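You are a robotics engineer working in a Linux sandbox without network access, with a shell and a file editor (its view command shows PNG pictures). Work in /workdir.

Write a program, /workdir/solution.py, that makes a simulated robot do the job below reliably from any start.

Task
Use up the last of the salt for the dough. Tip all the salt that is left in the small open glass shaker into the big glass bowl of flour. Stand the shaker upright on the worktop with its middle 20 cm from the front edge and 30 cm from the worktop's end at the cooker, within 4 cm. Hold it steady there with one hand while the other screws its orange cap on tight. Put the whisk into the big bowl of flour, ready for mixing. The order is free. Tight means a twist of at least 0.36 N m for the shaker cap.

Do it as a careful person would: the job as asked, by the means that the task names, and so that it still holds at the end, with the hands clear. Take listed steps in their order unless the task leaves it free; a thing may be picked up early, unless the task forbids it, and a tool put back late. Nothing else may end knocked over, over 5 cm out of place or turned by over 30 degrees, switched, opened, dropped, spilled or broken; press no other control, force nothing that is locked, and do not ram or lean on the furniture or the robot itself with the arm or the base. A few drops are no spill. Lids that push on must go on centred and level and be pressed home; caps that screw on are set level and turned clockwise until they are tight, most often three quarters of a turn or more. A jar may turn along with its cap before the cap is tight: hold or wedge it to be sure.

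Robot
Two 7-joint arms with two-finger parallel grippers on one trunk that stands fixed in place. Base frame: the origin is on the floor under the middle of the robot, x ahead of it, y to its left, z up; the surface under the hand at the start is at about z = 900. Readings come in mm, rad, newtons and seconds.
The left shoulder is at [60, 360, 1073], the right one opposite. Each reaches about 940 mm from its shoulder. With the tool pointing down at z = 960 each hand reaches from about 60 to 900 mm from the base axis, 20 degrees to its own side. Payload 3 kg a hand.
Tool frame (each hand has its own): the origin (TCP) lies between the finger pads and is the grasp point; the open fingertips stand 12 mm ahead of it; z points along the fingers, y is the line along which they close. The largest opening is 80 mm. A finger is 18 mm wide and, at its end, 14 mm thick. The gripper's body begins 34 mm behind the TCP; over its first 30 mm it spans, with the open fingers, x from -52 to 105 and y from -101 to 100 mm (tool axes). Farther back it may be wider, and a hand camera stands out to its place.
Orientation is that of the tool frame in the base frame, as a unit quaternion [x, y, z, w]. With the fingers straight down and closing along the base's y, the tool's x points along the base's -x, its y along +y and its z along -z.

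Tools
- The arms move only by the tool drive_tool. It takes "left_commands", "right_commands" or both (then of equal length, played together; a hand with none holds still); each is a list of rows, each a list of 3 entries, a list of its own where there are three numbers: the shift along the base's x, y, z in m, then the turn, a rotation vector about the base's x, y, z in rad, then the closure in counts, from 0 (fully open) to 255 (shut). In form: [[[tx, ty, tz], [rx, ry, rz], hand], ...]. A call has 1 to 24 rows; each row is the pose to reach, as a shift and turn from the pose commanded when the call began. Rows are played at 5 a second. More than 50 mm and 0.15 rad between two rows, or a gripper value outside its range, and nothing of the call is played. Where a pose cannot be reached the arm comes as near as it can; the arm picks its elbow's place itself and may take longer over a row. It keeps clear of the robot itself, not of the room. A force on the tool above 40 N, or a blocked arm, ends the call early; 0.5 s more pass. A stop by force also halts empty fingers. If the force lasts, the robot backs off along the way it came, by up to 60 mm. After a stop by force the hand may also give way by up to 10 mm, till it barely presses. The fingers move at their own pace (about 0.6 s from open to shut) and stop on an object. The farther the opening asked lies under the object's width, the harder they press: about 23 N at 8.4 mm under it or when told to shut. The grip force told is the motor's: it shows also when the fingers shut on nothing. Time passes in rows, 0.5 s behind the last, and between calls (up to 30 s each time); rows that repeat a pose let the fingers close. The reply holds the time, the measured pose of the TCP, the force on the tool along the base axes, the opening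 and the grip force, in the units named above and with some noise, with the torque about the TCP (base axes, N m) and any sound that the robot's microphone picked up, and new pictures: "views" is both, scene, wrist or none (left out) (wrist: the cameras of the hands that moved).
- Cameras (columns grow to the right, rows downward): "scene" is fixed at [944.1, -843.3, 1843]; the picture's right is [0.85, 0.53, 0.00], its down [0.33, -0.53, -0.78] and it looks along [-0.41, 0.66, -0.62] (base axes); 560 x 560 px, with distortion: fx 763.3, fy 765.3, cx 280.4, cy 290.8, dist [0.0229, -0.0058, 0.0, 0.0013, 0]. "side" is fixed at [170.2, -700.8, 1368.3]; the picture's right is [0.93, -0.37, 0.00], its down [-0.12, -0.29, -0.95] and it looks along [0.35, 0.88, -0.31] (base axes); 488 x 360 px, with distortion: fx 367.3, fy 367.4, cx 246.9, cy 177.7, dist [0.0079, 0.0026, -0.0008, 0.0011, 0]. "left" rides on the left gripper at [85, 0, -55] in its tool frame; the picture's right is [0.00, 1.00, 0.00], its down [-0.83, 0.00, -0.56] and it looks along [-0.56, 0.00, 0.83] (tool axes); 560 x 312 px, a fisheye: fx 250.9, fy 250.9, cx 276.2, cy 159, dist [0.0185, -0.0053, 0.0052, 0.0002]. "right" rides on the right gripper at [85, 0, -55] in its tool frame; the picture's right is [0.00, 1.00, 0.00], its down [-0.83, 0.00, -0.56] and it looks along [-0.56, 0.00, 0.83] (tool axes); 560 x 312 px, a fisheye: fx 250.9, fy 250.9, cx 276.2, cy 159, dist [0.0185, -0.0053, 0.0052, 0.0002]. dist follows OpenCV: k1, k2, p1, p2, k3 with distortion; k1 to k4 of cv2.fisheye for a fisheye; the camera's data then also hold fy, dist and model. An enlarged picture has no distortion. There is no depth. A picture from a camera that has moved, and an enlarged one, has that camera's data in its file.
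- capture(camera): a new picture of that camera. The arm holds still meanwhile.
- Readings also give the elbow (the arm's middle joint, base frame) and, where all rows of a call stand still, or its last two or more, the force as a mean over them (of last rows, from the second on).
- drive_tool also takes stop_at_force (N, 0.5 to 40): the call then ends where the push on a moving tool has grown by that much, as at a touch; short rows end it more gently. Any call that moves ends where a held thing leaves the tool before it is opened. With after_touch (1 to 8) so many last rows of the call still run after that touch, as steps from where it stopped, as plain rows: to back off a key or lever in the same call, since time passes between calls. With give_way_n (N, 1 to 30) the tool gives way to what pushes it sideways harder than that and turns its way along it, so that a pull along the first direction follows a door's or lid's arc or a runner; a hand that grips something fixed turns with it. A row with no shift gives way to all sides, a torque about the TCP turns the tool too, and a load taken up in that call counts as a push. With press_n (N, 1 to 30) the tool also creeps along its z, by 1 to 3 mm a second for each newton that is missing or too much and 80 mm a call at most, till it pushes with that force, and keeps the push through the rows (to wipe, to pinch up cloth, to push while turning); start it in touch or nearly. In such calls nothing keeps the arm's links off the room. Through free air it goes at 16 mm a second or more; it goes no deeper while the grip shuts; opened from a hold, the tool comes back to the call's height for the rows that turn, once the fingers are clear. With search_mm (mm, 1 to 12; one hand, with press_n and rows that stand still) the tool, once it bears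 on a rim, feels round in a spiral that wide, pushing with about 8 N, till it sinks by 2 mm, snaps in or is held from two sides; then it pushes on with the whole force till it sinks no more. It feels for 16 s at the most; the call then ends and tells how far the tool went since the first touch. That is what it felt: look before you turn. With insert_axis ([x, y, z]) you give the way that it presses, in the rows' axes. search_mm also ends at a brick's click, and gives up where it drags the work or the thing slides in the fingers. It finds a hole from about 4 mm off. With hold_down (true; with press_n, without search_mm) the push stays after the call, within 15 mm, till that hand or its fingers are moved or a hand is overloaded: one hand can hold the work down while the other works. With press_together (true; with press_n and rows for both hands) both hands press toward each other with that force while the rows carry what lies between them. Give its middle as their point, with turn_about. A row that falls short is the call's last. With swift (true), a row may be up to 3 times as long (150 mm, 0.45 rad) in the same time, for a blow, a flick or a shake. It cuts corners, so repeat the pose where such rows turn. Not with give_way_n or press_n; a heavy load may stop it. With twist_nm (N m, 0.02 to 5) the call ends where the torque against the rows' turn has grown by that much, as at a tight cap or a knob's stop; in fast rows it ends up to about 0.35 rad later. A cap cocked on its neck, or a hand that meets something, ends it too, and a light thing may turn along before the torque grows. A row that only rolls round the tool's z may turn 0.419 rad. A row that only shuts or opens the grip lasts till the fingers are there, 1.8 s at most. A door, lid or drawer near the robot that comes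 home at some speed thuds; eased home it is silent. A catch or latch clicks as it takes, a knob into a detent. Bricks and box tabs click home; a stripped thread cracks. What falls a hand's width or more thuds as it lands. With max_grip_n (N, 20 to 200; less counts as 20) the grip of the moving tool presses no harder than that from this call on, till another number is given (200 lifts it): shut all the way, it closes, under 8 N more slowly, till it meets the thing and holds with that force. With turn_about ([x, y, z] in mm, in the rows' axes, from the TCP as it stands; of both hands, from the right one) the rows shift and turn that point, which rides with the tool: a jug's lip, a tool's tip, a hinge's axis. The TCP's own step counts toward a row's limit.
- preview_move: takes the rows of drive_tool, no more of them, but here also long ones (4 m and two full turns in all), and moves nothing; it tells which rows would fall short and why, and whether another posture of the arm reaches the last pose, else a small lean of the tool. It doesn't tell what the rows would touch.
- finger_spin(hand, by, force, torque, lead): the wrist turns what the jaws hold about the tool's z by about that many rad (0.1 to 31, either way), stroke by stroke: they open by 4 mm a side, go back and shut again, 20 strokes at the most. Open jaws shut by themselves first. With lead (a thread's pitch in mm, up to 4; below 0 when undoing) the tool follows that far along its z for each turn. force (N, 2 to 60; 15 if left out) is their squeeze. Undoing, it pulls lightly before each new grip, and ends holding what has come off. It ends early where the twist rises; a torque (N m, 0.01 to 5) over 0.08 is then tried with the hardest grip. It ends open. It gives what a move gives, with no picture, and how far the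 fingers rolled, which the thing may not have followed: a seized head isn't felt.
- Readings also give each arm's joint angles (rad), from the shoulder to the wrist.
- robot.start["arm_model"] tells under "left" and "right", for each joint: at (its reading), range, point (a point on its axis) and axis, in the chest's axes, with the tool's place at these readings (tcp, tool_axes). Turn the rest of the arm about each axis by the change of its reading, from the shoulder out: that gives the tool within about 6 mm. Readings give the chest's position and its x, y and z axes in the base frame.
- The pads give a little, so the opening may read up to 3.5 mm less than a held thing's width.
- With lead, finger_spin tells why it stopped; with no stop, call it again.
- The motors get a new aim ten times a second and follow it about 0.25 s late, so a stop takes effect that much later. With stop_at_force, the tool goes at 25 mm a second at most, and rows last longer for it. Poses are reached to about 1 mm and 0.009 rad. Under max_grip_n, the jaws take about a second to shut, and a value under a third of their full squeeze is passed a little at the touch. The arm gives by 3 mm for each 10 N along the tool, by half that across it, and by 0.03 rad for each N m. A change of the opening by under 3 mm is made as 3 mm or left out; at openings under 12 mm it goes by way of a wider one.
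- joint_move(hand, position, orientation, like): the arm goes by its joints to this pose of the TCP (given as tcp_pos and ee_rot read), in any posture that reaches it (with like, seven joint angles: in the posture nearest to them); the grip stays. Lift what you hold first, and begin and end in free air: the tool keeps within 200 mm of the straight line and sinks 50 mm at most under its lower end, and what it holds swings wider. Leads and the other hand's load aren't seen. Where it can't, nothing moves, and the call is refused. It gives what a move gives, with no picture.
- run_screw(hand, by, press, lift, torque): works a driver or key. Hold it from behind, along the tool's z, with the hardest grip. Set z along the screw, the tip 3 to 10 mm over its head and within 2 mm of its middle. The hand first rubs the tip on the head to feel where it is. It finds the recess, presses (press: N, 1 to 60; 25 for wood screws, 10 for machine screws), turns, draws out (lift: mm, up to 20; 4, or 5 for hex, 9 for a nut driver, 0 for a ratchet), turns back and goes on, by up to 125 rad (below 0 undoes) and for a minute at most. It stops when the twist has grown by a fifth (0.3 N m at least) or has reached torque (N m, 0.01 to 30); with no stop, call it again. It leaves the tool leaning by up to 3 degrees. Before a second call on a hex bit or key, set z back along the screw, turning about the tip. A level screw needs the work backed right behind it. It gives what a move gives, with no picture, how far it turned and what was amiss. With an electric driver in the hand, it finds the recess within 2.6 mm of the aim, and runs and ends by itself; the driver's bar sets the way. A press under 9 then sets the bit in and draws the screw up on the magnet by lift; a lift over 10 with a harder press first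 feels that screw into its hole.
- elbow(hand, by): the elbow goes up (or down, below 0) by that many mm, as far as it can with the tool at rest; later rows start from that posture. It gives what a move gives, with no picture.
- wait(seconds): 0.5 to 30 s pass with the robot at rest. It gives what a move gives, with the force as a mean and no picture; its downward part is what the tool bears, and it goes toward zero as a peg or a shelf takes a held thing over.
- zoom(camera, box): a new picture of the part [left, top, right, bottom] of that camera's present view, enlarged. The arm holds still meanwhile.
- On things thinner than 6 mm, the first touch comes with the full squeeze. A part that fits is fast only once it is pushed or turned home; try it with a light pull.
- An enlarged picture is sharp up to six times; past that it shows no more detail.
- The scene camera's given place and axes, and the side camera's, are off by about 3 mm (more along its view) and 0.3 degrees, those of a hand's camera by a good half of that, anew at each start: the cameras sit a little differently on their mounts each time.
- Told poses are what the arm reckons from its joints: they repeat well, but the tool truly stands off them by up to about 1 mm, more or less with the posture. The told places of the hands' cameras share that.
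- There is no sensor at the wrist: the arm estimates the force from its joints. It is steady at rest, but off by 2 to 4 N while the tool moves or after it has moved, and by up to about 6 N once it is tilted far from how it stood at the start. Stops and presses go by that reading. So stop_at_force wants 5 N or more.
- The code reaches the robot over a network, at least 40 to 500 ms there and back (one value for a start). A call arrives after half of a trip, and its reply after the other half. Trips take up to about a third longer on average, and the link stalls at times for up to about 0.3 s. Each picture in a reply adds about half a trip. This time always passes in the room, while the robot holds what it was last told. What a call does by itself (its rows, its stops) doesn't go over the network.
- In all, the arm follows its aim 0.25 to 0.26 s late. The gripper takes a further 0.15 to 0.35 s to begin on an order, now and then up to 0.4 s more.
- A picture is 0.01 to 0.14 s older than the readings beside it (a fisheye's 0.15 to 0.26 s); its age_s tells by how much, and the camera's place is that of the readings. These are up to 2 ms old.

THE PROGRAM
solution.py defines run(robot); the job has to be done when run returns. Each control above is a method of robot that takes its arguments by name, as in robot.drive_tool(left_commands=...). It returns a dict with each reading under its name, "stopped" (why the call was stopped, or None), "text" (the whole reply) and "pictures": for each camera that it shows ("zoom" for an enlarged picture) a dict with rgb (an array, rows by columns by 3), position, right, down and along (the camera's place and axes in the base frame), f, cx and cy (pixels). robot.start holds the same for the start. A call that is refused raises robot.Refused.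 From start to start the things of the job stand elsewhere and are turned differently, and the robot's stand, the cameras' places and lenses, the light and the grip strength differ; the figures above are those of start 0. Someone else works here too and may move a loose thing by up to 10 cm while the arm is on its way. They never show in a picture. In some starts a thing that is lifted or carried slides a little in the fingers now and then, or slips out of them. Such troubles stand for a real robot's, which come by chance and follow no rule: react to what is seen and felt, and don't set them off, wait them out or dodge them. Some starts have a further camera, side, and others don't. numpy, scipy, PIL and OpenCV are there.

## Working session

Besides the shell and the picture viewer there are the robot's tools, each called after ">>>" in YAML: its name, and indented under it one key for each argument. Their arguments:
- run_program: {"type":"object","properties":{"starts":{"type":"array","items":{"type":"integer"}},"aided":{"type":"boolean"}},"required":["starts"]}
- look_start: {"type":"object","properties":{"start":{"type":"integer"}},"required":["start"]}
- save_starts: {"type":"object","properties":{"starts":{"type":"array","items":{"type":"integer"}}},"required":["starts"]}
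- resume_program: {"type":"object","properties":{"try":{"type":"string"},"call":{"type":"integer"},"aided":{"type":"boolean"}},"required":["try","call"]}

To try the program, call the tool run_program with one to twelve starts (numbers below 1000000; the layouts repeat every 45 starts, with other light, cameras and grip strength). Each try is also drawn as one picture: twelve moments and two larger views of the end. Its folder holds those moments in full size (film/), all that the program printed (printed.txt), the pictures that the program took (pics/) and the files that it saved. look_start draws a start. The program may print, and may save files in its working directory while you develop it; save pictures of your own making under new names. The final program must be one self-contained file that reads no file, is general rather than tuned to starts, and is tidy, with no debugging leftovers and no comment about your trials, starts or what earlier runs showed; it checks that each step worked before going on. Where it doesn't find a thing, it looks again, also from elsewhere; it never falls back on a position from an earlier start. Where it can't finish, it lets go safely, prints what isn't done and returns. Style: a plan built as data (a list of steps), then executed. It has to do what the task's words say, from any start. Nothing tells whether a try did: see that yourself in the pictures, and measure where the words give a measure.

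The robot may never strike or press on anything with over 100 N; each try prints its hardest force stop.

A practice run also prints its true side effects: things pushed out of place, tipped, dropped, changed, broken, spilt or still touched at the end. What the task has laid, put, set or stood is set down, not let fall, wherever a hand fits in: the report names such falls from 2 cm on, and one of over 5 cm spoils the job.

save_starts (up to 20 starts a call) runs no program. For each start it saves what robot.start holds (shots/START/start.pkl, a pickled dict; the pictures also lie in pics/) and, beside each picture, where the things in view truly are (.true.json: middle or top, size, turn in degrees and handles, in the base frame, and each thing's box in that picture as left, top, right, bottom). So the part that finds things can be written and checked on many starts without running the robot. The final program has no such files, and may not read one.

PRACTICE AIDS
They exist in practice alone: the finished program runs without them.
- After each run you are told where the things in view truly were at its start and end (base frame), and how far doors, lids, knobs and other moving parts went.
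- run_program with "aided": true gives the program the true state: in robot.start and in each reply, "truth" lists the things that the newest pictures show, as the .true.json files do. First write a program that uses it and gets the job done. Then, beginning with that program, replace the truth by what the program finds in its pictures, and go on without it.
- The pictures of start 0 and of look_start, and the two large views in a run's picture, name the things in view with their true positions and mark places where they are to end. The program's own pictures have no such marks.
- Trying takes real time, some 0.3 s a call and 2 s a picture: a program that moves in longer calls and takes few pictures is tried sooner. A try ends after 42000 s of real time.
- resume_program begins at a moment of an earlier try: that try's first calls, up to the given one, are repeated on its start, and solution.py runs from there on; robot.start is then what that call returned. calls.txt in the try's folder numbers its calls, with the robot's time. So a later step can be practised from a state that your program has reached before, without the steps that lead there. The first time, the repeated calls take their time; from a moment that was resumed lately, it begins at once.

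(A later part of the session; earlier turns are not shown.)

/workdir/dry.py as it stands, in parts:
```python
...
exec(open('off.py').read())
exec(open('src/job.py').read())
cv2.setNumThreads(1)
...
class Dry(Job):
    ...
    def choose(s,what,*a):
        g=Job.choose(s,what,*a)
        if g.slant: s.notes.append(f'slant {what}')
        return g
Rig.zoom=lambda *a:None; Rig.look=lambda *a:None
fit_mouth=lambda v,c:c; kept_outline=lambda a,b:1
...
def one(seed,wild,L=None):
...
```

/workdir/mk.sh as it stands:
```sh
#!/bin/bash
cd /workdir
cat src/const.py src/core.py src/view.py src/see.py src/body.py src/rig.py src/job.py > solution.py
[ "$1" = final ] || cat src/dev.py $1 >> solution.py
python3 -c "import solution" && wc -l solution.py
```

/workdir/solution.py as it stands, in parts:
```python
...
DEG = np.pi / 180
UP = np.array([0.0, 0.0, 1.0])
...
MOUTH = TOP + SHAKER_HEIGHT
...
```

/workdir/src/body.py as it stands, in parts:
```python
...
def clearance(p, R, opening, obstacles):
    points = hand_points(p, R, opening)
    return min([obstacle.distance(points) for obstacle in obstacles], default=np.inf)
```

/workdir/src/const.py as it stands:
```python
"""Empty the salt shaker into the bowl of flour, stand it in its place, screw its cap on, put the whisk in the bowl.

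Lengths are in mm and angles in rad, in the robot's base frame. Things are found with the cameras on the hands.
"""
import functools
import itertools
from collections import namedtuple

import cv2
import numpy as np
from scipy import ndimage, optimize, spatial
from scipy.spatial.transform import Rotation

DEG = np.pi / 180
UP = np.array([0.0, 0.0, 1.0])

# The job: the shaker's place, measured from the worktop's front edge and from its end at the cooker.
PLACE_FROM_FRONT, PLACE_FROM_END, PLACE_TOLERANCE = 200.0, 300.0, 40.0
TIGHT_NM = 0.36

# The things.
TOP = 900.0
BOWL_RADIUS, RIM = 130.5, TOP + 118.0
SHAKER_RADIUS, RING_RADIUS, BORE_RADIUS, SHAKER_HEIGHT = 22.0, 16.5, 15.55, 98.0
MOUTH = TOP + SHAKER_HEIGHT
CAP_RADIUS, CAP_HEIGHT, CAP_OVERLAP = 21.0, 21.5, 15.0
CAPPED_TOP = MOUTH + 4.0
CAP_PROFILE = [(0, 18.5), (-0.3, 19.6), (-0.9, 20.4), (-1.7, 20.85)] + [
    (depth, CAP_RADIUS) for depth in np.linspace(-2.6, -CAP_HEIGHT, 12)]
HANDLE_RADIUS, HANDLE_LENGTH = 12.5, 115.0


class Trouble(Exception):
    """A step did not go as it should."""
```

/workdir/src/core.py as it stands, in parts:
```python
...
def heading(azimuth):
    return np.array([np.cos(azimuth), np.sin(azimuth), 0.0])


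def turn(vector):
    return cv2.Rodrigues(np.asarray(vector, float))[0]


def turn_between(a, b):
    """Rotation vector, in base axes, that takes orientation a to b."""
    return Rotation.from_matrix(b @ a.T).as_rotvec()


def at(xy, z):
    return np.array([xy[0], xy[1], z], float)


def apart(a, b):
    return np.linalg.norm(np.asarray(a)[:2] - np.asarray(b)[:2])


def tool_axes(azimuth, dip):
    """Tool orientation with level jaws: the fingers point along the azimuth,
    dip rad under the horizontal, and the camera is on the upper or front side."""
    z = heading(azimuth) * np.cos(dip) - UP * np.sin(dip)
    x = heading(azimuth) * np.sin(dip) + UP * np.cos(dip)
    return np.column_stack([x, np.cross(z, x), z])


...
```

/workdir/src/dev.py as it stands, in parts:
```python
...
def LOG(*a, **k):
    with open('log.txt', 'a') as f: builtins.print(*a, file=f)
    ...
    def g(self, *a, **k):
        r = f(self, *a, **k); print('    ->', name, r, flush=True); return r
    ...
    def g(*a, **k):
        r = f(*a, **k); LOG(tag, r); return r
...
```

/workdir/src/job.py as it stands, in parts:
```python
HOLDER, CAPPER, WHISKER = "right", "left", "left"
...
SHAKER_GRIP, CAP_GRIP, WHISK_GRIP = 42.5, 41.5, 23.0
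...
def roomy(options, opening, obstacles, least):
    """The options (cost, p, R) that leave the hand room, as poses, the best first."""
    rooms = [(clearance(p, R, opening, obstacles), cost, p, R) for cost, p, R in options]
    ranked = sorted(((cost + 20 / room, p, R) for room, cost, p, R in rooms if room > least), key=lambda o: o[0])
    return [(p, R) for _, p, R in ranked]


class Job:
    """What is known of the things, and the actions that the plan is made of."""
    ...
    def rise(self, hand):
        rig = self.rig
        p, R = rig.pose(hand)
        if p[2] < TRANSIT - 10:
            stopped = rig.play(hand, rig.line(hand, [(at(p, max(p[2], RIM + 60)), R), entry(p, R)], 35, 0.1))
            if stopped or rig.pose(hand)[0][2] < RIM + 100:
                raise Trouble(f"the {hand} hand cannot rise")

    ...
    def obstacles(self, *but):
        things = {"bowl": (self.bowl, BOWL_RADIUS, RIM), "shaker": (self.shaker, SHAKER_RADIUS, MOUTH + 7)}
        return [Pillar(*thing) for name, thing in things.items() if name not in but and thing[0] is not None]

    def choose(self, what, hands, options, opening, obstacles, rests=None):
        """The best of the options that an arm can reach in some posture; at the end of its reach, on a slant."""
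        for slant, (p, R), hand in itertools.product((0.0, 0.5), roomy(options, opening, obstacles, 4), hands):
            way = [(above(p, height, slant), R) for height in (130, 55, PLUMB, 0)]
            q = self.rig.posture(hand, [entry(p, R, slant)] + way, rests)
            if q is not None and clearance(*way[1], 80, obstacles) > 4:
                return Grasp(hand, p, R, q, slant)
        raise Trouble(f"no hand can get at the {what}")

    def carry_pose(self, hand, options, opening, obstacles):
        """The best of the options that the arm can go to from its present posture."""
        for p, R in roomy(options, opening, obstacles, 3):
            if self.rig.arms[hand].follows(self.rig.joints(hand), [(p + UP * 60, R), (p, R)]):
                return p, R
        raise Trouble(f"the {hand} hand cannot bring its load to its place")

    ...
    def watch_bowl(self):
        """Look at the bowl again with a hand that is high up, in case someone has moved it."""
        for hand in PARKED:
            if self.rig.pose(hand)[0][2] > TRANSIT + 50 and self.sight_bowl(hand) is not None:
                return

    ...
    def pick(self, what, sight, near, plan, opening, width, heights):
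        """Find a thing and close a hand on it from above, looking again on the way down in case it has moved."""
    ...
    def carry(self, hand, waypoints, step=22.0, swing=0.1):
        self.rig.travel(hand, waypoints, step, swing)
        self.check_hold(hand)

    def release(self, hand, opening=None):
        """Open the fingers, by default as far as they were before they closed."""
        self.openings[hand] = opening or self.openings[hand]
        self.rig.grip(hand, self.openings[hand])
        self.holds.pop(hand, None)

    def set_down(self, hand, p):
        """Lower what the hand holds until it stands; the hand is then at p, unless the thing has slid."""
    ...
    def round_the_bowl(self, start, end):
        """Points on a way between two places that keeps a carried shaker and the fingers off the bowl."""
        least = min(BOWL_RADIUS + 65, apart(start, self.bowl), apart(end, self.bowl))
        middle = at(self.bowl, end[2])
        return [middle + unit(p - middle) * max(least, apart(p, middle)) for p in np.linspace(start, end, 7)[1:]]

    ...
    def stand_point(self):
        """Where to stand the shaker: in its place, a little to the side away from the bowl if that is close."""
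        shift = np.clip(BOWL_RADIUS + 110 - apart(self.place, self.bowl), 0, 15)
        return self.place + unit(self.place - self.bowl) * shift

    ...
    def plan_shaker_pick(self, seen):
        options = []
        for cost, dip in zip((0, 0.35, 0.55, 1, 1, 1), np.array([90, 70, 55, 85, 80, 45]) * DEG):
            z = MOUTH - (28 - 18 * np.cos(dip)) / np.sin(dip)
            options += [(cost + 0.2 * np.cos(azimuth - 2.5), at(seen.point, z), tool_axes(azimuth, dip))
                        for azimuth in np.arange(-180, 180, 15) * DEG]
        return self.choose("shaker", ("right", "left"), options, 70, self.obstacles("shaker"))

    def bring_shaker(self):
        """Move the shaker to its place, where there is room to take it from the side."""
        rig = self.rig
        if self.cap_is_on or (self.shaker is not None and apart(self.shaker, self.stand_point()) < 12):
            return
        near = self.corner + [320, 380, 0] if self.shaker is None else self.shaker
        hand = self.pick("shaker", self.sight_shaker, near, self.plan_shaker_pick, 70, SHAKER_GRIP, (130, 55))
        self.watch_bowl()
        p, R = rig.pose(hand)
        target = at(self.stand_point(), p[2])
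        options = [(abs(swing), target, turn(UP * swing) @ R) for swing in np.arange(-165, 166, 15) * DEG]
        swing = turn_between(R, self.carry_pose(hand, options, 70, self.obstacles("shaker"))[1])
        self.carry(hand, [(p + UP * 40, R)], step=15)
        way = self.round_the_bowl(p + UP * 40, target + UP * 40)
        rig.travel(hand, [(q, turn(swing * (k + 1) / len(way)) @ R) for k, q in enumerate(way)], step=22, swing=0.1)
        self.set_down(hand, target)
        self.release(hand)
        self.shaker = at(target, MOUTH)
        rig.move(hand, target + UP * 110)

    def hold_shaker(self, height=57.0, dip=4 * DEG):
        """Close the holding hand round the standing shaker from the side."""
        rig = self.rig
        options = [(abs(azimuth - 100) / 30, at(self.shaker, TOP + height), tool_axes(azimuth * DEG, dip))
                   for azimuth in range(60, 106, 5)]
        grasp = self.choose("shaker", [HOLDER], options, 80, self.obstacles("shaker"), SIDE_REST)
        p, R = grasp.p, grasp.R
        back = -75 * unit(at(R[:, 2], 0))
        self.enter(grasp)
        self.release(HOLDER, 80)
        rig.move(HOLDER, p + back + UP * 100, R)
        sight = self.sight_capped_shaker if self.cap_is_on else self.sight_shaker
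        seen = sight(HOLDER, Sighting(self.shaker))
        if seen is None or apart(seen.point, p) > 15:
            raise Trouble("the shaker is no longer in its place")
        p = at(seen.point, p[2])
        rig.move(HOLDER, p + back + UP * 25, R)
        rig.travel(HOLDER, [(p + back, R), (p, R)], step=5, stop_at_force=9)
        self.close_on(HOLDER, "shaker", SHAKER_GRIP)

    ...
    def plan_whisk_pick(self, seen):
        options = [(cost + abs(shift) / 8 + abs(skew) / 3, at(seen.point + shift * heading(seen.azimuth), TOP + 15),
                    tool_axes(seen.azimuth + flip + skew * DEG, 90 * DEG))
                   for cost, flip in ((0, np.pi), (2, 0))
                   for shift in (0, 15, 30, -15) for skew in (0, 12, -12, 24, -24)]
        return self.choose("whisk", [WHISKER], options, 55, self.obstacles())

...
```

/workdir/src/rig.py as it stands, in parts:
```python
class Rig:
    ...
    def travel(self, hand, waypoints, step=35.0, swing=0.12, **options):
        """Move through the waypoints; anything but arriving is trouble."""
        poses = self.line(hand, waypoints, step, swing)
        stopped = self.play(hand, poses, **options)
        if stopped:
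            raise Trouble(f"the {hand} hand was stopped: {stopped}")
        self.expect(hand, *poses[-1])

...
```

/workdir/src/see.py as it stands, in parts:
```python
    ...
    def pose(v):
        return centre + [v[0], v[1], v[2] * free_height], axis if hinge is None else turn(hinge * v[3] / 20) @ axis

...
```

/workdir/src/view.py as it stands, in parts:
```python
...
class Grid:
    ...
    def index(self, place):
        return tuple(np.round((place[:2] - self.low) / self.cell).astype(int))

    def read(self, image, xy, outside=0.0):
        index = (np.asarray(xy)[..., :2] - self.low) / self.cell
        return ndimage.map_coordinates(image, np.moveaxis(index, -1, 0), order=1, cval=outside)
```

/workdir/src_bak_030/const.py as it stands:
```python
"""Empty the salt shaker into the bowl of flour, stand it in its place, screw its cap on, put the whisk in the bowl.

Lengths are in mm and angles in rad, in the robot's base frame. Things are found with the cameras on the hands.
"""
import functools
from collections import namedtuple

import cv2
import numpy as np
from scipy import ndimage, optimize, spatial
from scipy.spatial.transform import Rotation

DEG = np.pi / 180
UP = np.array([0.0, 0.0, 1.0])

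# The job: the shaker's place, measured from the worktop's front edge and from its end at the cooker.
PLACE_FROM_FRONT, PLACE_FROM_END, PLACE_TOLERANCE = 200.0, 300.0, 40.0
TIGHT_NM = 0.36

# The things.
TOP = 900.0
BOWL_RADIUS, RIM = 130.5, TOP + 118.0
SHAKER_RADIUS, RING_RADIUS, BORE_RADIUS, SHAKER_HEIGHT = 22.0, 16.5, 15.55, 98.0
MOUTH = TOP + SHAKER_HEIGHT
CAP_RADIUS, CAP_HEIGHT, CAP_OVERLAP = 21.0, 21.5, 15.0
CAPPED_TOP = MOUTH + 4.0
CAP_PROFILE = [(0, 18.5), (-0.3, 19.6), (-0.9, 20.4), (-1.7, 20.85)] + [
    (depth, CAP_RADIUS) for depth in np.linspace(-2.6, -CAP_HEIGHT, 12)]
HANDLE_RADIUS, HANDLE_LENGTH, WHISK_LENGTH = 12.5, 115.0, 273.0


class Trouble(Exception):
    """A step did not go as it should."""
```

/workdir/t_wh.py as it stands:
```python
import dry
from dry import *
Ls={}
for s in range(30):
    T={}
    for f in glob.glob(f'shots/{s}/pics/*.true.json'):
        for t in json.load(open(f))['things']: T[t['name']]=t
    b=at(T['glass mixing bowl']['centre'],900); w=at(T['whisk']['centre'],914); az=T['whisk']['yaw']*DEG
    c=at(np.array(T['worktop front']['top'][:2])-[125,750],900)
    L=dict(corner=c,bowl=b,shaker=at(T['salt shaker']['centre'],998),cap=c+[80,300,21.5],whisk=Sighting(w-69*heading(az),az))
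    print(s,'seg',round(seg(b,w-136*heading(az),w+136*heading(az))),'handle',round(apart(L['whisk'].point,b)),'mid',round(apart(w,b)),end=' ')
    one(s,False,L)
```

```bash
cd /workdir && python3 - <<'E'
p='src/job.py'; s=open(p).read()
def rep(a,b):
    global s
    assert s.count(a)==1,(a,s.count(a))
    s=s.replace(a,b)
i=s.index("    def bring_shaker(self):"); j=s.index("    def hold_shaker(")
s=s[:i]+'''    def shift_shaker(self):
        """Take the shaker from above and stand it in its place, or as far along the way there as that hand gets."""
        rig = self.rig
        near = self.corner + [320, 380, 0] if self.shaker is None else self.shaker
        hand = self.pick("shaker", self.sight_shaker, near, self.plan_shaker_pick, 70, SHAKER_GRIP, (130, 55))
        self.watch_bowl()
        p, R = rig.pose(hand)
        stops = self.round_the_bowl(p, at(self.stand_point(), p[2]))[:2:-1]
        options = [(10 * k + abs(swing), stop, turn(UP * swing) @ R)
                   for k, stop in enumerate(stops) for swing in np.arange(-165, 166, 15) * DEG]
        target, swung = self.carry_pose(hand, options, 70, self.obstacles("shaker"))
        self.carry(hand, [(p + UP * 40, R)], step=15)
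        way, swing = self.round_the_bowl(p + UP * 40, target + UP * 40), turn_between(R, swung)
        rig.travel(hand, [(q, turn(swing * (k + 1) / len(way)) @ R) for k, q in enumerate(way)], step=22, swing=0.1)
        self.set_down(hand, target)
        self.release(hand)
        self.shaker = at(target, MOUTH)
        self.rise(hand)

    def bring_shaker(self):
        """Move the shaker to its place, where there is room to take it from the side."""
        for _ in range(4):
            if self.cap_is_on or (self.shaker is not None and apart(self.shaker, self.stand_point()) < 12):
                return
            self.shift_shaker()
        raise Trouble("the shaker does not get to its place")

'''+s[j:]
rep("for shift in (0, 15, 30, -15) for skew in (0, 12, -12, 24, -24)]","for shift in (0, 15, 30, -15, -30) for skew in range(-36, 37, 12)]")
open(p,'w').write(s)
E
cat > t_some.py <<'E'
from dry import *
for s in (21,28,54,67,78,82,100,119,137): one(s,False)
for s in (1027,1030,1041,1051,1092): one(s,True)
E
python3 t_some.py | cut -c1-220
```

```text
21 ["short 18 ('left', array([ 576., -162., 1184.]), 'bring_shaker')"] | c [400, -400] b [561, 91] s [799, 134] cap [480, -100] w [587, 342] 165
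28 ["short 50 ('left', array([ 589., -168., 1184.]), 'bring_shaker')"] | c [400, -400] b [567, 84] s [853, 125] cap [480, -100] w [508, 603] -61
54 ok | c [400, -500] b [498, 49] s [679, -129] cap [480, -200] w [629, 234] 153
67 ['FAIL take_whisk: no hand can get at the whisk'] | c [450, -450] b [570, 102] s [805, -124] cap [530, -150] w [616, 268] 148
78 ok | c [400, -450] b [542, 130] s [742, -43] cap [480, -150] w [452, 334] 29
82 ['FAIL take_whisk: no hand can get at the whisk'] | c [400, -400] b [512, 198] s [750, 121] cap [480, -100] w [548, 392] 163
100 ["short 71 ('left', array([ 610., -193., 1184.]), 'bring_shaker')"] | c [450, -400] b [569, 85] s [884, 112] cap [530, -100] w [689, 373] 173
119 ok | c [400, -400] b [572, 97] s [826, -163] cap [480, -100] w [483, 309] 22
137 ['slant shaker'] | c [400, -400] b [590, 120] s [754, 24] cap [480, -100] w [466, 430] 25
1027 ['FAIL bring_shaker: the left hand cannot bring its load to its place', 'FAIL bring_shaker: the left hand cannot bring its load to its place'] | c [400, -500] b [547, -19] s [859, 37] cap [482, -203] w [468, 405] 6
1030 ok | c [400, -500] b [590, 20] s [839, -92] cap [447, -294] w [565, 246] -176
1041 ['FAIL take_whisk: no hand can get at the whisk'] | c [450, -400] b [590, 184] s [865, 110] cap [526, -127] w [688, 346] 140
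1051 ok | c [350, -400] b [540, 120] s [653, -111] cap [473, -141] w [492, 329] 24
1092 ['slant shaker'] | c [450, -500] b [594, -8] s [794, -17] cap [548, -195] w [468, 206] 63
```

```bash
cd /workdir && sed -i 's/p\[2\]))\[:2:-1\]/p[2]))[::-1]/' src/job.py && python3 - <<'E'
from dry import *
one(1027,True)
E
(python3 dry.py 150 290 > /tmp/d1.txt 2>&1 &  python3 dry.py 1130 1260 wild > /tmp/d2.txt 2>&1; wait); wc -l /tmp/d1.txt /tmp/d2.txt; grep -v "^[0-9]* ok" /tmp/d1.txt | grep -v '^[0-9]* \["short' | cut -c1-230; echo; grep -v "^[0-9]* ok" /tmp/d2.txt | grep -v '^[0-9]* \["short' | cut -c1-230; grep -h short /tmp/d1.txt /tmp/d2.txt | grep -v 118[0-9] | cut -c1-200
```

```text
1027 ['FAIL bring_shaker: the shaker does not get to its place', 'FAIL bring_shaker: the shaker does not get to its place'] | c [400, -500] b [547, -19] s [859, 37] cap [482, -203] w [468, 405] 6
  140 /tmp/d1.txt
  130 /tmp/d2.txt
  270 total
214 ['FAIL take_whisk: no hand can get at the whisk'] | c [350, -500] b [445, 88] s [713, -14] cap [430, -200] w [507, 255] -17
215 ['FAIL take_whisk: no hand can get at the whisk'] | c [450, -400] b [541, 180] s [854, 62] cap [530, -100] w [487, 346] 11

1137 ['slant shaker', 'slant shaker', 'FAIL bring_shaker: no hand can get at the shaker', 'slant shaker', 'slant shaker', 'slant shaker', 'slant shaker', 'FAIL bring_shaker: the shaker does not get to its place', "short 31 ('left'
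1147 ['slant cap'] | c [400, -450] b [553, 62] s [794, 16] cap [529, -113] w [675, 314] -179
1159 ['FAIL take_cap: no hand can get at the cap'] | c [400, -400] b [552, 158] s [771, -29] cap [536, -28] w [586, 552] -52
1161 ['slant shaker', "short 14 ('left', array([ 602., -165., 1177.]), 'bring_shaker')"] | c [400, -450] b [572, 68] s [763, 55] cap [532, -211] w [511, 305] 46
1169 ['FAIL take_cap: no hand can get at the cap'] | c [450, -500] b [580, -1] s [823, -270] cap [583, -185] w [621, 518] -127
1174 ['FAIL take_whisk: no hand can get at the whisk'] | c [400, -450] b [557, 119] s [740, -169] cap [488, -223] w [671, 270] 135
1177 ['FAIL take_cap: no hand can get at the cap'] | c [400, -500] b [513, -18] s [743, -80] cap [505, -195] w [528, 238] 38
1189 ['FAIL take_cap: no hand can get at the cap'] | c [400, -400] b [590, 120] s [778, -136] cap [550, -78] w [557, 536] 11
1194 ['FAIL take_cap: no hand can get at the cap'] | c [450, -450] b [563, 106] s [783, -33] cap [612, -109] w [535, 487] -101
1198 ['slant cap'] | c [400, -450] b [501, 99] s [830, 81] cap [537, -112] w [481, 336] -27
1211 ['FAIL take_cap: no hand can get at the cap'] | c [450, -450] b [552, 53] s [846, -152] cap [595, -138] w [578, 337] -12
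1228 ['FAIL take_cap: no hand can get at the cap'] | c [450, -450] b [565, 122] s [875, -190] cap [579, -81] w [589, 563] -42
1249 ['slant shaker', "short 45 ('left', array([ 601., -215., 1177.]), 'bring_shaker')"] | c [400, -500] b [590, 20] s [782, 34] cap [484, -204] w [572, 448] -111
269 ["short 15 ('left', array([ 637., -150., 1177.]), 'bring_shaker')"] | c [450, -450] b [564, 136] s [737, 47] cap [530, -150] w [627, 582] -137
1137 ['slant shaker', 'slant shaker', 'FAIL bring_shaker: no hand can get at the shaker', 'slant shaker', 'slant shaker', 'slant shaker', 'slant shaker', 'FAIL bring_shaker: the shaker does not get to
1161 ['slant shaker', "short 14 ('left', array([ 602., -165., 1177.]), 'bring_shaker')"] | c [400, -450] b [572, 68] s [763, 55] cap [532, -211] w [511, 305] 46
1249 ['slant shaker', "short 45 ('left', array([ 601., -215., 1177.]), 'bring_shaker')"] | c [400, -500] b [590, 20] s [782, 34] cap [484, -204] w [572, 448] -111
```

```bash
cd /workdir && cat src/dev.py; cat sm2.sh; head -50 src/e22.py
```

```text
# ---- development logging
np.set_printoptions(precision=1, suppress=True, linewidth=220)
_TRUTH = {}
_N = [0]
import builtins
def LOG(*a, **k):
    with open('log.txt', 'a') as f: builtins.print(*a, file=f)
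def print(*a, **k):
    LOG(*a)
    if not str(a[0]).startswith(' ') and not str(a[0]).startswith('Done'): builtins.print(*a)
_call = Rig.call
def _logged(self, name, **k):
    r = _call(self, name, **k); _N[0] += 1
    h = k.get('hand') or ('left' if 'left_commands' in k else 'right' if 'right_commands' in k else None)
    o = f"  [{_N[0]}] t{r.get('time')} {name} {k.get('camera','')}"
    if h: o += f"{h} n{len(k.get(h+'_commands',[]))} {r[h+'_tcp_pos']} F{r[h+'_force']} w{r[h+'_grip_width']} " + ' '.join(f'{a}={b}' for a, b in k.items() if a in ('stop_at_force','twist_nm','press_n'))
    if r.get('stopped'): o += f" STOP {r['stopped']}"
    snd = [l for l in r.get('text','').split('\n') if 'sound' in l.lower() or 'heard' in l.lower()]
    if snd: o += ' SOUND ' + str(snd)
    for t in r.get('truth') or []:
        if r.get('pictures') and t['name'] in ('salt shaker','shaker cap','whisk','glass mixing bowl'):
            v = (t['centre'], t.get('tilt'), t.get('yaw'))
            if _TRUTH.get(t['name']) != v: o += f"\n        TRUE {t['name']} {v}"
            _TRUTH[t['name']] = v
    print(o, flush=True)
    return r
Rig.call = _logged
def _wrap(cls, name):
    f = getattr(cls, name)
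    def g(self, *a, **k):
        r = f(self, *a, **k); print('    ->', name, r, flush=True); return r
    setattr(cls, name, g)
for _n in ('sight_corner','sight_bowl','sight_shaker','sight_cap','sight_whisk','stroke_range'): _wrap(Job, _n)
def _ang(R): return np.degrees([np.arctan2(R[1,0],R[0,0]) if R[2,2]<-0.99 else np.arctan2(R[1,2],R[0,2]), np.arcsin(-R[2,2])])
_ch = Job.choose
def _choose(self, what, hands, options, opening, obstacles, rests=None):
    g = _ch(self, what, hands, options, opening, obstacles, rests); print('    -> choose', what, g.hand, g.p, _ang(g.R), g.q, 'room', round(clearance(g.p, g.R, opening, obstacles))if obstacles else ''); return g
Job.choose = _choose
_cp = Job.carry_pose
def _carry(self, hand, options, opening, obstacles):
    p, R = _cp(self, hand, options, opening, obstacles); print('    -> carry', p, _ang(R), 'room', round(min(999, clearance(p, R, opening, obstacles)))); return p, R
Job.carry_pose = _carry

import pickle
_mk = Rig.masked
def _masked(self, picture, own, level):
    v = _mk(self, picture, own, level)
    pickle.dump(dict(clear=v.clear.astype(bool), picture={k: picture[k] for k in picture}, poses={h: self.pose(h) for h in self.closure}, widths={h: self.width(h) for h in self.closure}, truth=self.now.get('truth')), open(f'v{_N[0]:03d}.pkl', 'wb'))
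    return v
Rig.masked = _masked

def _logfn(name, tag):
    f = globals()[name]
    def g(*a, **k):
        r = f(*a, **k); LOG(tag, r); return r
    globals()[name] = g
for _a, _b in (('graininess', 'GRAIN after'), ('kept_outline', 'KEPT'), ('handle_in_bowl', 'HANDLE'), ('fit_mouth', 'MOUTH')): _logfn(_a, _b)
_st = Job.stroke
def _stroke(self, p, first, last, swing, **o):
    r = _st(self, p, first, last, swing, **o); LOG('stroke', not o, r[0], round(r[1], 2)); return r
Job.stroke = _stroke
_ci = Job.cap_in_hand
def _cih(self, top, axis, t):
    r = _ci(self, top, axis, t); R = self.rig.pose('left')[1]
    if t: LOG('CAP', r[0] - top, 'dz', round((R @ (r[0] - top))[2], 1), 'tilt', np.degrees(np.arcsin(np.cross(axis, r[1])[1])).round(1))
    return r
Job.cap_in_hand = _cih
_ri = Job.ring_in_hand
def _rih(self, m, axis):
    r = _ri(self, m, axis); LOG('RING', r[0] - m, np.degrees(np.arcsin(np.cross(axis, r[1])[1])).round(1)); return r
Job.ring_in_hand = _rih
def _named(f):
    def g(job): LOG('==', f.__name__); f(job)
    return g
for _s in PLAN: _s.actions[:] = [_named(f) for f in _s.actions]
#!/bin/bash
for d in /workdir/runs/$1_start*; do echo -n "${d##*/}: "; grep -E 'SOUND|GRAIN after|^CAP|KEPT|HANDLE|press_n|stroke True|sight_.* None|While|NOT' $d/log.txt | sed -E 's/.*press_n.*/SEARCH/; s/stroke True False/tw/; s/CAP \[.*\] //; s/(\.[0-9]{2})[0-9]+/\1/; s/ +-> sight_//; s/While trying to [^:]*:/!!/; s/GRAIN after/gr/' | cut -c1-90 | tr '\n' ';'; echo; done


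# fault injection in the middle of each carry, to try letting go
import inspect
_once = set()
def _inject(name):
    if name not in _once:
        _once.add(name); raise Trouble('injected ' + name)
def _caller(): return inspect.stack()[2].function
_sd = Job.set_down
def _set_down(self, hand, p):
    if _caller() == 'bring_shaker': _inject('bring')
    _sd(self, hand, p)
Job.set_down = _set_down
_c2 = Rig.call
def _call2(self, name, **k):
    r = _c2(self, name, **k)
    if name == 'wait': _inject('tipped')
    return r
Rig.call = _call2
_fe = Rig.feel
def _feel(self, *a, **k):
    c = _caller()
    if c == 'lay_whisk': _inject('lay')
    if c == 'set_cap': _inject('rim')
    return _fe(self, *a, **k)
Rig.feel = _feel
_co = Job.close_on; _n = [0]
def _close(self, hand, what, width, force=200):
    _co(self, hand, what, width, force)
    if force == 25:
        _n[0] += 1
        if _n[0] == 3: _inject('screw')
Job.close_on = _close
```

```bash
cd /workdir && python3 - <<'E'
p='src/job.py'; s=open(p).read()
def rep(a,b):
    global s
    assert s.count(a)==1,(a,s.count(a))
    s=s.replace(a,b)
rep("for slant, (p, R), hand in itertools.product((0.0, 0.5), roomy(options, opening, obstacles, 4), hands):","for slant, hand, (p, R) in itertools.product((0.0, 0.5), hands, roomy(options, opening, obstacles, 4)):")
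rep("zip((0, 0.35, 0.55, 1, 1, 1), np.array([90, 70, 55, 85, 80, 45]) * DEG)","zip((0, 0.35, 0.55, 1, 1), np.array([90, 70, 55, 85, 80]) * DEG)")
open(p,'w').write(s)
p='dry.py'; s=open(p).read()
rep("        if g.slant: s.notes.append(f'slant {what}')\n","""        if g.slant: s.notes.append(f'slant {what}')
        if os.environ.get('V') and g.R[2,2]<-0.5 and what!='cap': s.notes.append(f"{g.hand[0]}{np.degrees(np.arctan2(g.R[0,1],-g.R[1,1])):.0f}/{np.degrees(np.arctan2(-g.R[2,2],g.R[2,0])):.0f} room {clearance(g.p,g.R,a[2],a[3]):.0f}" if what=='shaker' else f"skew {np.degrees(np.arcsin(g.R[:,1]@heading(s.whisk.azimuth))):.0f} shift {(g.p-s.whisk.point)@heading(s.whisk.azimuth):.0f}")
""")
open(p,'w').write(s)
E
V=1 python3 - <<'E' | cut -c1-250
from dry import *
for s in (1027,1137,1161,1249): one(s,True)
for s in (21,28,40,56,100,127,129,131,137): one(s,False)
E
V=1 python3 t_wh.py | cut -d' ' -f1,9- | cut -d'|' -f1
```

```text
1027 ['r15/55 room 83', 'skew 0 shift 0'] | c [400, -500] b [547, -19] s [859, 37] cap [482, -203] w [468, 405] 6
1137 ['slant shaker', 'l-30/85 room 6', 'slant shaker', 'l-30/85 room 5', 'FAIL bring_shaker: no hand can get at the shaker', 'slant shaker', 'l-30/85 room 5', 'slant shaker', 'l-30/85 room 6', 'slant shaker', 'l-15/85 room 4', 'slant shaker', 'l-30/
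1161 ['slant shaker', 'l0/90 room 8', 'skew 0 shift 0', "short 14 ('left', array([ 602., -165., 1177.]), 'bring_shaker')"] | c [400, -450] b [572, 68] s [763, 55] cap [532, -211] w [511, 305] 46
1249 ['slant shaker', 'l0/90 room 7', 'skew 0 shift 0', "short 45 ('left', array([ 601., -215., 1177.]), 'bring_shaker')"] | c [400, -500] b [590, 20] s [782, 34] cap [484, -204] w [572, 448] -111
21 ['r30/55 room 22', 'skew 0 shift 0'] | c [400, -400] b [561, 91] s [799, 134] cap [480, -100] w [587, 342] 165
28 ['l-15/70 room 85', 'skew 0 shift 0', "short 50 ('left', array([ 589., -168., 1184.]), 'bring_shaker')"] | c [400, -400] b [567, 84] s [853, 125] cap [480, -100] w [508, 603] -61
40 ['r30/55 room 12', 'skew 0 shift 0'] | c [400, -450] b [584, 37] s [812, 66] cap [480, -150] w [475, 330] 37
56 ['r15/55 room 54', 'skew 0 shift 0'] | c [400, -450] b [590, 70] s [876, 5] cap [480, -150] w [489, 301] 38
100 ['l-15/55 room 84', 'skew 0 shift 0', "short 71 ('left', array([ 610., -193., 1184.]), 'bring_shaker')"] | c [450, -400] b [569, 85] s [884, 112] cap [530, -100] w [689, 373] 173
127 ['r0/55 room 55', 'skew 0 shift 0'] | c [400, -500] b [590, 20] s [871, -18] cap [480, -200] w [533, 280] 31
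129 ['l-15/55 room 42', 'skew 0 shift 0', "short 33 ('left', array([ 536., -230., 1184.]), 'bring_shaker')"] | c [400, -450] b [590, 70] s [858, 57] cap [480, -150] w [646, 457] 148
131 ['r-15/55 room 89', 'skew 0 shift 0'] | c [400, -450] b [543, 48] s [856, -41] cap [480, -150] w [576, 451] 103
137 ['slant shaker', 'r120/70 room 28', 'skew 0 shift 0'] | c [400, -400] b [590, 120] s [754, 24] cap [480, -100] w [466, 430] 25
0 ['r-30/70 room 86', 'skew 0 shift 0'] 
1 ['r-45/90 room 80', 'skew 0 shift 0'] 
2 ['r-30/70 room 38', 'skew -0 shift 0'] 
3 ['r-30/90 room 196', 'skew 0 shift 0'] 
4 ['r-15/70 room 130', 'skew 0 shift 0'] 
5 ['r-45/90 room 113', 'skew 0 shift 0'] 
6 ['r-45/70 room 76', 'skew 0 shift 0'] 
7 ['r15/70 room 74', 'skew 0 shift 0'] 
8 ['r-45/90 room 124', 'skew -0 shift 0'] 
9 ['r-45/90 room 152', 'skew 0 shift 0'] 
10 ['r-45/90 room 108', 'skew 0 shift 0'] 
11 ['r105/55 room 5', 'skew 0 shift 0'] 
12 ['r-30/90 room 37', 'skew 0 shift 0'] 
13 ['r-30/90 room 140', 'skew 0 shift 0'] 
14 ['r0/55 room 34', 'skew 0 shift 0'] 
15 ['r-30/55 room 90', 'skew 0 shift 0'] 
16 ['r0/70 room 165', 'skew 0 shift 0'] 
17 ['r-15/70 room 31', 'skew 0 shift 0'] 
18 ['r0/70 room 50', 'skew -0 shift 0'] 
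19 ['r-30/70 room 154', 'skew 0 shift 0'] 
20 ['r0/55 room 29', 'skew 0 shift 0'] 
21 ['r-30/70 room 110', 'skew 0 shift 0'] 
22 ['r-30/90 room 43', 'skew 0 shift 0'] 
23 ['r-45/90 room 60', 'skew 0 shift 0'] 
24 ['r-45/90 room 64', 'skew 0 shift 0'] 
25 ['r-45/70 room 177', 'skew 0 shift 0'] 
26 ['r-30/90 room 37', 'skew -0 shift 0'] 
27 ['r0/80 room 8', 'skew 0 shift 0'] 
28 ['r-15/55 room 65', 'skew -0 shift 0'] 
29 ['r0/70 room 71', 'skew 0 shift 0'] 
```

```bash
cd /workdir && python3 - <<'E'
p='src/job.py'; s=open(p).read()
def rep(a,b):
    global s
    assert s.count(a)==1,(a,s.count(a))
    s=s.replace(a,b)
rep('''    """The options (cost, p, R) that leave the hand room, as poses, the best first."""
    rooms = [(clearance(p, R, opening, obstacles), cost, p, R) for cost, p, R in options]
    ranked = sorted(((cost + 20 / room, p, R) for room, cost, p, R in rooms if room > least), key=lambda o: o[0])
    return [(p, R) for _, p, R in ranked]
''','''    """The options (cost, p, R) that leave the hand room; the less room, the more they cost."""
    rooms = [(clearance(p, R, opening, obstacles), cost, p, R) for cost, p, R in options]
    return [(cost + 20 / room, p, R) for room, cost, p, R in rooms if room > least]


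def cheapest_first(options):
    return [option[1:] for option in sorted(options, key=lambda option: option[0])]
''')
rep('''        for slant, hand, (p, R) in itertools.product((0.0, 0.5), hands, roomy(options, opening, obstacles, 4)):
''','''        options = [(cost + rank + 10 * slant, hand, p, R, slant) for cost, p, R in roomy(options, opening, obstacles, 4)
                   for rank, hand in enumerate(hands) for slant in (0.0, 0.5)]
        for hand, p, R, slant in cheapest_first(options):
''')
rep("        for p, R in roomy(options, opening, obstacles, 3):","        for p, R in cheapest_first(roomy(options, opening, obstacles, 3)):")
open(p,'w').write(s)
p='src/const.py'; s=open(p).read()
rep("import itertools\n","")
open(p,'w').write(s)
E
V=1 python3 - <<'E' | cut -c1-250
from dry import *
for s in (1027,1161,1249): one(s,True)
for s in (21,28,40,56,100,127,129,131,137): one(s,False)
E
V=1 python3 t_wh.py | cut -d' ' -f1,9- | cut -d'|' -f1 | grep -E "^(7|11|14|17|20|27|28) "; grep -h "choose shaker" runs/*_start11/log.txt runs/*_start56/log.txt runs/*_start27/log.txt| cut -c1-150
```

```text
1027 ['r15/55 room 83', 'skew 0 shift 0'] | c [400, -500] b [547, -19] s [859, 37] cap [482, -203] w [468, 405] 6
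1161 ['slant shaker', 'l0/90 room 8', 'skew 0 shift 0', "short 14 ('left', array([ 602., -165., 1177.]), 'bring_shaker')"] | c [400, -450] b [572, 68] s [763, 55] cap [532, -211] w [511, 305] 46
1249 ['slant shaker', 'l0/90 room 7', 'skew 0 shift 0', "short 45 ('left', array([ 601., -215., 1177.]), 'bring_shaker')"] | c [400, -500] b [590, 20] s [782, 34] cap [484, -204] w [572, 448] -111
21 ['r30/55 room 22', 'skew 0 shift 0'] | c [400, -400] b [561, 91] s [799, 134] cap [480, -100] w [587, 342] 165
28 ['l-15/70 room 85', 'skew 0 shift 0', "short 50 ('left', array([ 589., -168., 1184.]), 'bring_shaker')"] | c [400, -400] b [567, 84] s [853, 125] cap [480, -100] w [508, 603] -61
40 ['l-15/70 room 26', 'skew 0 shift 0', "short 54 ('left', array([ 574., -212., 1184.]), 'bring_shaker')"] | c [400, -450] b [584, 37] s [812, 66] cap [480, -150] w [475, 330] 37
56 ['r15/55 room 54', 'skew 0 shift 0'] | c [400, -450] b [590, 70] s [876, 5] cap [480, -150] w [489, 301] 38
100 ['l-15/55 room 84', 'skew 0 shift 0', "short 71 ('left', array([ 610., -193., 1184.]), 'bring_shaker')"] | c [450, -400] b [569, 85] s [884, 112] cap [530, -100] w [689, 373] 173
127 ['r0/55 room 55', 'skew 0 shift 0'] | c [400, -500] b [590, 20] s [871, -18] cap [480, -200] w [533, 280] 31
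129 ['l-15/55 room 42', 'skew 0 shift 0', "short 33 ('left', array([ 536., -230., 1184.]), 'bring_shaker')"] | c [400, -450] b [590, 70] s [858, 57] cap [480, -150] w [646, 457] 148
131 ['r-15/55 room 89', 'skew 0 shift 0'] | c [400, -450] b [543, 48] s [856, -41] cap [480, -150] w [576, 451] 103
137 ['slant shaker', 'r120/70 room 28', 'skew 0 shift 0'] | c [400, -400] b [590, 120] s [754, 24] cap [480, -100] w [466, 430] 25
7 ['r15/70 room 74', 'skew 0 shift 0'] 
11 ['r105/55 room 5', 'skew 0 shift 0'] 
14 ['r0/55 room 34', 'skew 0 shift 0'] 
17 ['r-15/70 room 31', 'skew 0 shift 0'] 
20 ['r0/55 room 29', 'skew 0 shift 0'] 
27 ['r0/80 room 8', 'skew 0 shift 0'] 
28 ['r-15/55 room 65', 'skew -0 shift 0'] 
    -> choose shaker right [710.2 -18.4 976.4] [105.  55.] [0.1 0.6 0.1 0.9 0.6 1.7 1.5] room 6
    -> choose shaker right [ 551.9 -168.   963. ] [100.   8.] [-0.2  0.2 -0.2  1.8  1.2  2.1  1. ] room 90
    -> choose shaker right [ 552.9 -168.8  957. ] [100.   4.] [-0.2  0.2 -0.2  1.8  1.3  2.1  1. ] room 93
    -> choose shaker right [707.9 -17.5 976.4] [105.  55.] [0.1 0.6 0.  0.9 0.6 1.7 1.5] room 9
    -> choose shaker right [ 547.6 -166.   963. ] [100.   8.] [-0.2  0.2 -0.2  1.8  1.2  2.1  1. ] room 93
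    -> choose shaker right [ 548.2 -167.1  963. ] [100.   8.] [-0.2  0.2 -0.2  1.8  1.2  2.1  1. ] room 94
    -> choose shaker right [ 548.9 -167.1  957. ] [100.   4.] [-0.2  0.2 -0.2  1.8  1.2  2.1  1. ] room 95
    -> choose shaker right [769.6 -18.6 974.8] [ 0. 70.] [ 0.5  0.4  0.   1.3 -0.2  1.2 -2.6] room 6
    -> choose shaker right [ 599.7 -165.9  963. ] [100.   8.] [-0.2  0.4 -0.2  1.6  1.3  2.1  1.1] room 95
    -> choose shaker right [ 599.7 -164.1  957. ] [100.   4.] [-0.2  0.4 -0.2  1.6  1.3  2.1  1.1] room 94
```

```bash
cd /workdir && cat > src/e23.py <<'E'


# force the slanted way down near the bowl and the widest skew on the whisk
_force = [False]
_cf = cheapest_first
def cheapest_first(options):
    return _cf([o for o in options if not _force[0] or o[4] > 0])
_ps = Job.plan_shaker_pick
def _plan(self, seen):
    _force[0] = apart(seen.point, self.bowl) < 210 and apart(seen.point, self.place) > 50
    try: g = _ps(self, seen)
    finally: _force[0] = False
    LOG('SLANT', g.slant); return g
Job.plan_shaker_pick = _plan
def _pw(self, seen):
    skew = 36 if int(seen.point[0]) % 2 else -36
    LOG('SKEW', skew)
    options = [(cost, at(seen.point + shift * heading(seen.azimuth), TOP + 15), tool_axes(seen.azimuth + flip + skew * DEG, 90 * DEG))
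               for cost, flip in ((0, np.pi), (2, 0)) for shift in ((-30,) if skew > 0 else (0,))]
    return self.choose("whisk", [WHISKER], options, 55, self.obstacles())
Job.plan_whisk_pick = _pw
E
./mk.sh src/e23.py
```

```text
1488 solution.py
```

>>> run_program:
  starts: [72,101,104,110]
  aided: true

```text
start 72: the program ran to its end; ended at 288 s after 155 calls; force stops 0; side effects: none; picture: runs/031_start72/film.png
truly, at the start (base frame, mm): salt shaker middle [770.0, -19.0, 949.0], turned 15.0 degrees; glass mixing bowl middle [590.0, 70.0, 959.0], turned -90.0 degrees; worktop front top [525.0, 300.0, 900.0], turned -90.0 degrees; whisk middle [511.0, 497.0, 922.0], turned -132.0 degrees
truly, at the end (base frame, mm): salt shaker middle [602.0, -163.0, 949.0], turned -5.0 degrees; glass mixing bowl middle [590.0, 70.0, 959.0], turned -90.0 degrees; worktop front top [525.0, 300.0, 900.0], turned -90.0 degrees; whisk middle [598.0, 90.0, 991.0], turned -109.0 degrees
truly, parts that move: kitchen scale tare button slides from 0 (shut) to 2 (open) mm: -0 at the start, -0 to -0 on the way, -0 at the end; top baking unit drawer slides from 0 (shut) to 475 (open) mm: 0 at the start, 0 to 0 on the way, 0 at the end; second baking unit drawer slides from 0 (shut) to 475 (open) mm: 0 at the start, 0 to 0 on the way, 0 at the end; cooker front left knob turns from 180 (shut) to 0 (open) degrees: 180 at the start, 180 to 180 on the way, 180 at the end

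start 101: the program ran to its end; ended at 272 s after 155 calls; force stops 0; side effects: none; picture: runs/031_start101/film.png
truly, at the start (base frame, mm): salt shaker middle [711.0, -17.0, 949.0], turned -81.0 degrees; glass mixing bowl middle [540.0, 70.0, 959.0], turned -90.0 degrees; worktop front top [475.0, 300.0, 900.0], turned -90.0 degrees; whisk middle [490.0, 485.0, 922.0], turned 13.0 degrees; kitchen scale tare button middle [652.0, 145.0, 919.0], slid to -0.0 (shut 0.0, open 2.0)
truly, at the end (base frame, mm): salt shaker middle [546.0, -168.0, 949.0], turned -96.0 degrees; glass mixing bowl middle [540.0, 70.0, 959.0], turned -90.0 degrees; worktop front top [475.0, 300.0, 900.0], turned -90.0 degrees; whisk middle [543.0, 93.0, 991.0], turned -110.0 degrees; shaker cap middle [546.0, -168.0, 991.0], turned -173.0 degrees
truly, parts that move: kitchen scale tare button slides from 0 (shut) to 2 (open) mm: -0 at the start, -0 to -0 on the way, -0 at the end; top baking unit drawer slides from 0 (shut) to 475 (open) mm: 0 at the start, 0 to 0 on the way, 0 at the end; second baking unit drawer slides from 0 (shut) to 475 (open) mm: 0 at the start, 0 to 0 on the way, 0 at the end; cooker front left knob turns from 180 (shut) to 0 (open) degrees: 180 at the start, 180 to 180 on the way, 180 at the end; right baking cupboard door turns from 0 (shut) to 108 (open) degrees: 0 at the start, 0 to 0 on the way, 0 at the end

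start 104: the program ran to its end; ended at 348 s after 172 calls; force stops 0; side effects: none; picture: runs/031_start104/film.png
truly, at the start (base frame, mm): salt shaker middle [805.0, 96.0, 949.0], turned 26.0 degrees; glass mixing bowl middle [549.0, 102.0, 959.0], turned -102.0 degrees; worktop front top [575.0, 350.0, 900.0], turned -90.0 degrees; whisk middle [596.0, 503.0, 922.0], turned -119.0 degrees; shaker cap middle [530.0, -100.0, 911.0], turned -90.0 degrees
truly, at the end (base frame, mm): salt shaker middle [652.0, -115.0, 949.0], turned 79.0 degrees; glass mixing bowl middle [549.0, 102.0, 959.0], turned -102.0 degrees; worktop front top [575.0, 350.0, 900.0], turned -90.0 degrees; whisk middle [554.0, 124.0, 992.0], turned -111.0 degrees
truly, parts that move: kitchen scale tare button slides from 0 (shut) to 2 (open) mm: -0 at the start, -0 to -0 on the way, -0 at the end; top baking unit drawer slides from 0 (shut) to 475 (open) mm: 0 at the start, 0 to 0 on the way, 0 at the end; cooker front left knob turns from 180 (shut) to 0 (open) degrees: 180 at the start, 180 to 180 on the way, 180 at the end
While trying to tip the salt into the bowl: the right hand was stopped: stopped in row 9 (right hand): the held thing left the tool; the commanded pose is now the measured one.

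start 110: the program ran to its end; ended at 342 s after 171 calls; force stops 0; side effects: none; picture: runs/031_start110/film.png
truly, at the start (base frame, mm): salt shaker middle [829.0, 43.0, 949.0], turned 121.0 degrees; glass mixing bowl middle [590.0, 120.0, 959.0], turned -90.0 degrees; worktop front top [525.0, 350.0, 900.0], turned -90.0 degrees; whisk middle [501.0, 462.0, 922.0], turned 38.0 degrees; kitchen scale tare button middle [702.0, 196.0, 919.0], slid to -0.0 (shut 0.0, open 2.0); shaker cap middle [480.0, -100.0, 911.0], turned -90.0 degrees; kitchen scale middle [785.0, 255.0, 909.0], turned -87.0 degrees
truly, at the end (base frame, mm): salt shaker middle [598.0, -117.0, 949.0], turned 163.0 degrees; glass mixing bowl middle [590.0, 120.0, 959.0], turned -90.0 degrees; worktop front top [525.0, 350.0, 900.0], turned -90.0 degrees; whisk middle [593.0, 152.0, 990.0], turned -99.0 degrees
truly, parts that move: kitchen scale tare button slides from 0 (shut) to 2 (open) mm: -0 at the start, -0 to -0 on the way, -0 at the end; top baking unit drawer slides from 0 (shut) to 475 (open) mm: 0 at the start, 0 to 0 on the way, 0 at the end; second baking unit drawer slides from 0 (shut) to 475 (open) mm: 0 at the start, 0 to 0 on the way, 0 at the end; cooker front left knob turns from 180 (shut) to 0 (open) degrees: 180 at the start, 180 to 180 on the way, 180 at the end; right baking cupboard door turns from 0 (shut) to 108 (open) degrees: 0 at the start, 0 to 0 on the way, 0 at the end
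While trying to tip the salt into the bowl: the right hand was stopped: stopped in row 6 (right hand): the held thing left the tool; the commanded pose is now the measured one.
```

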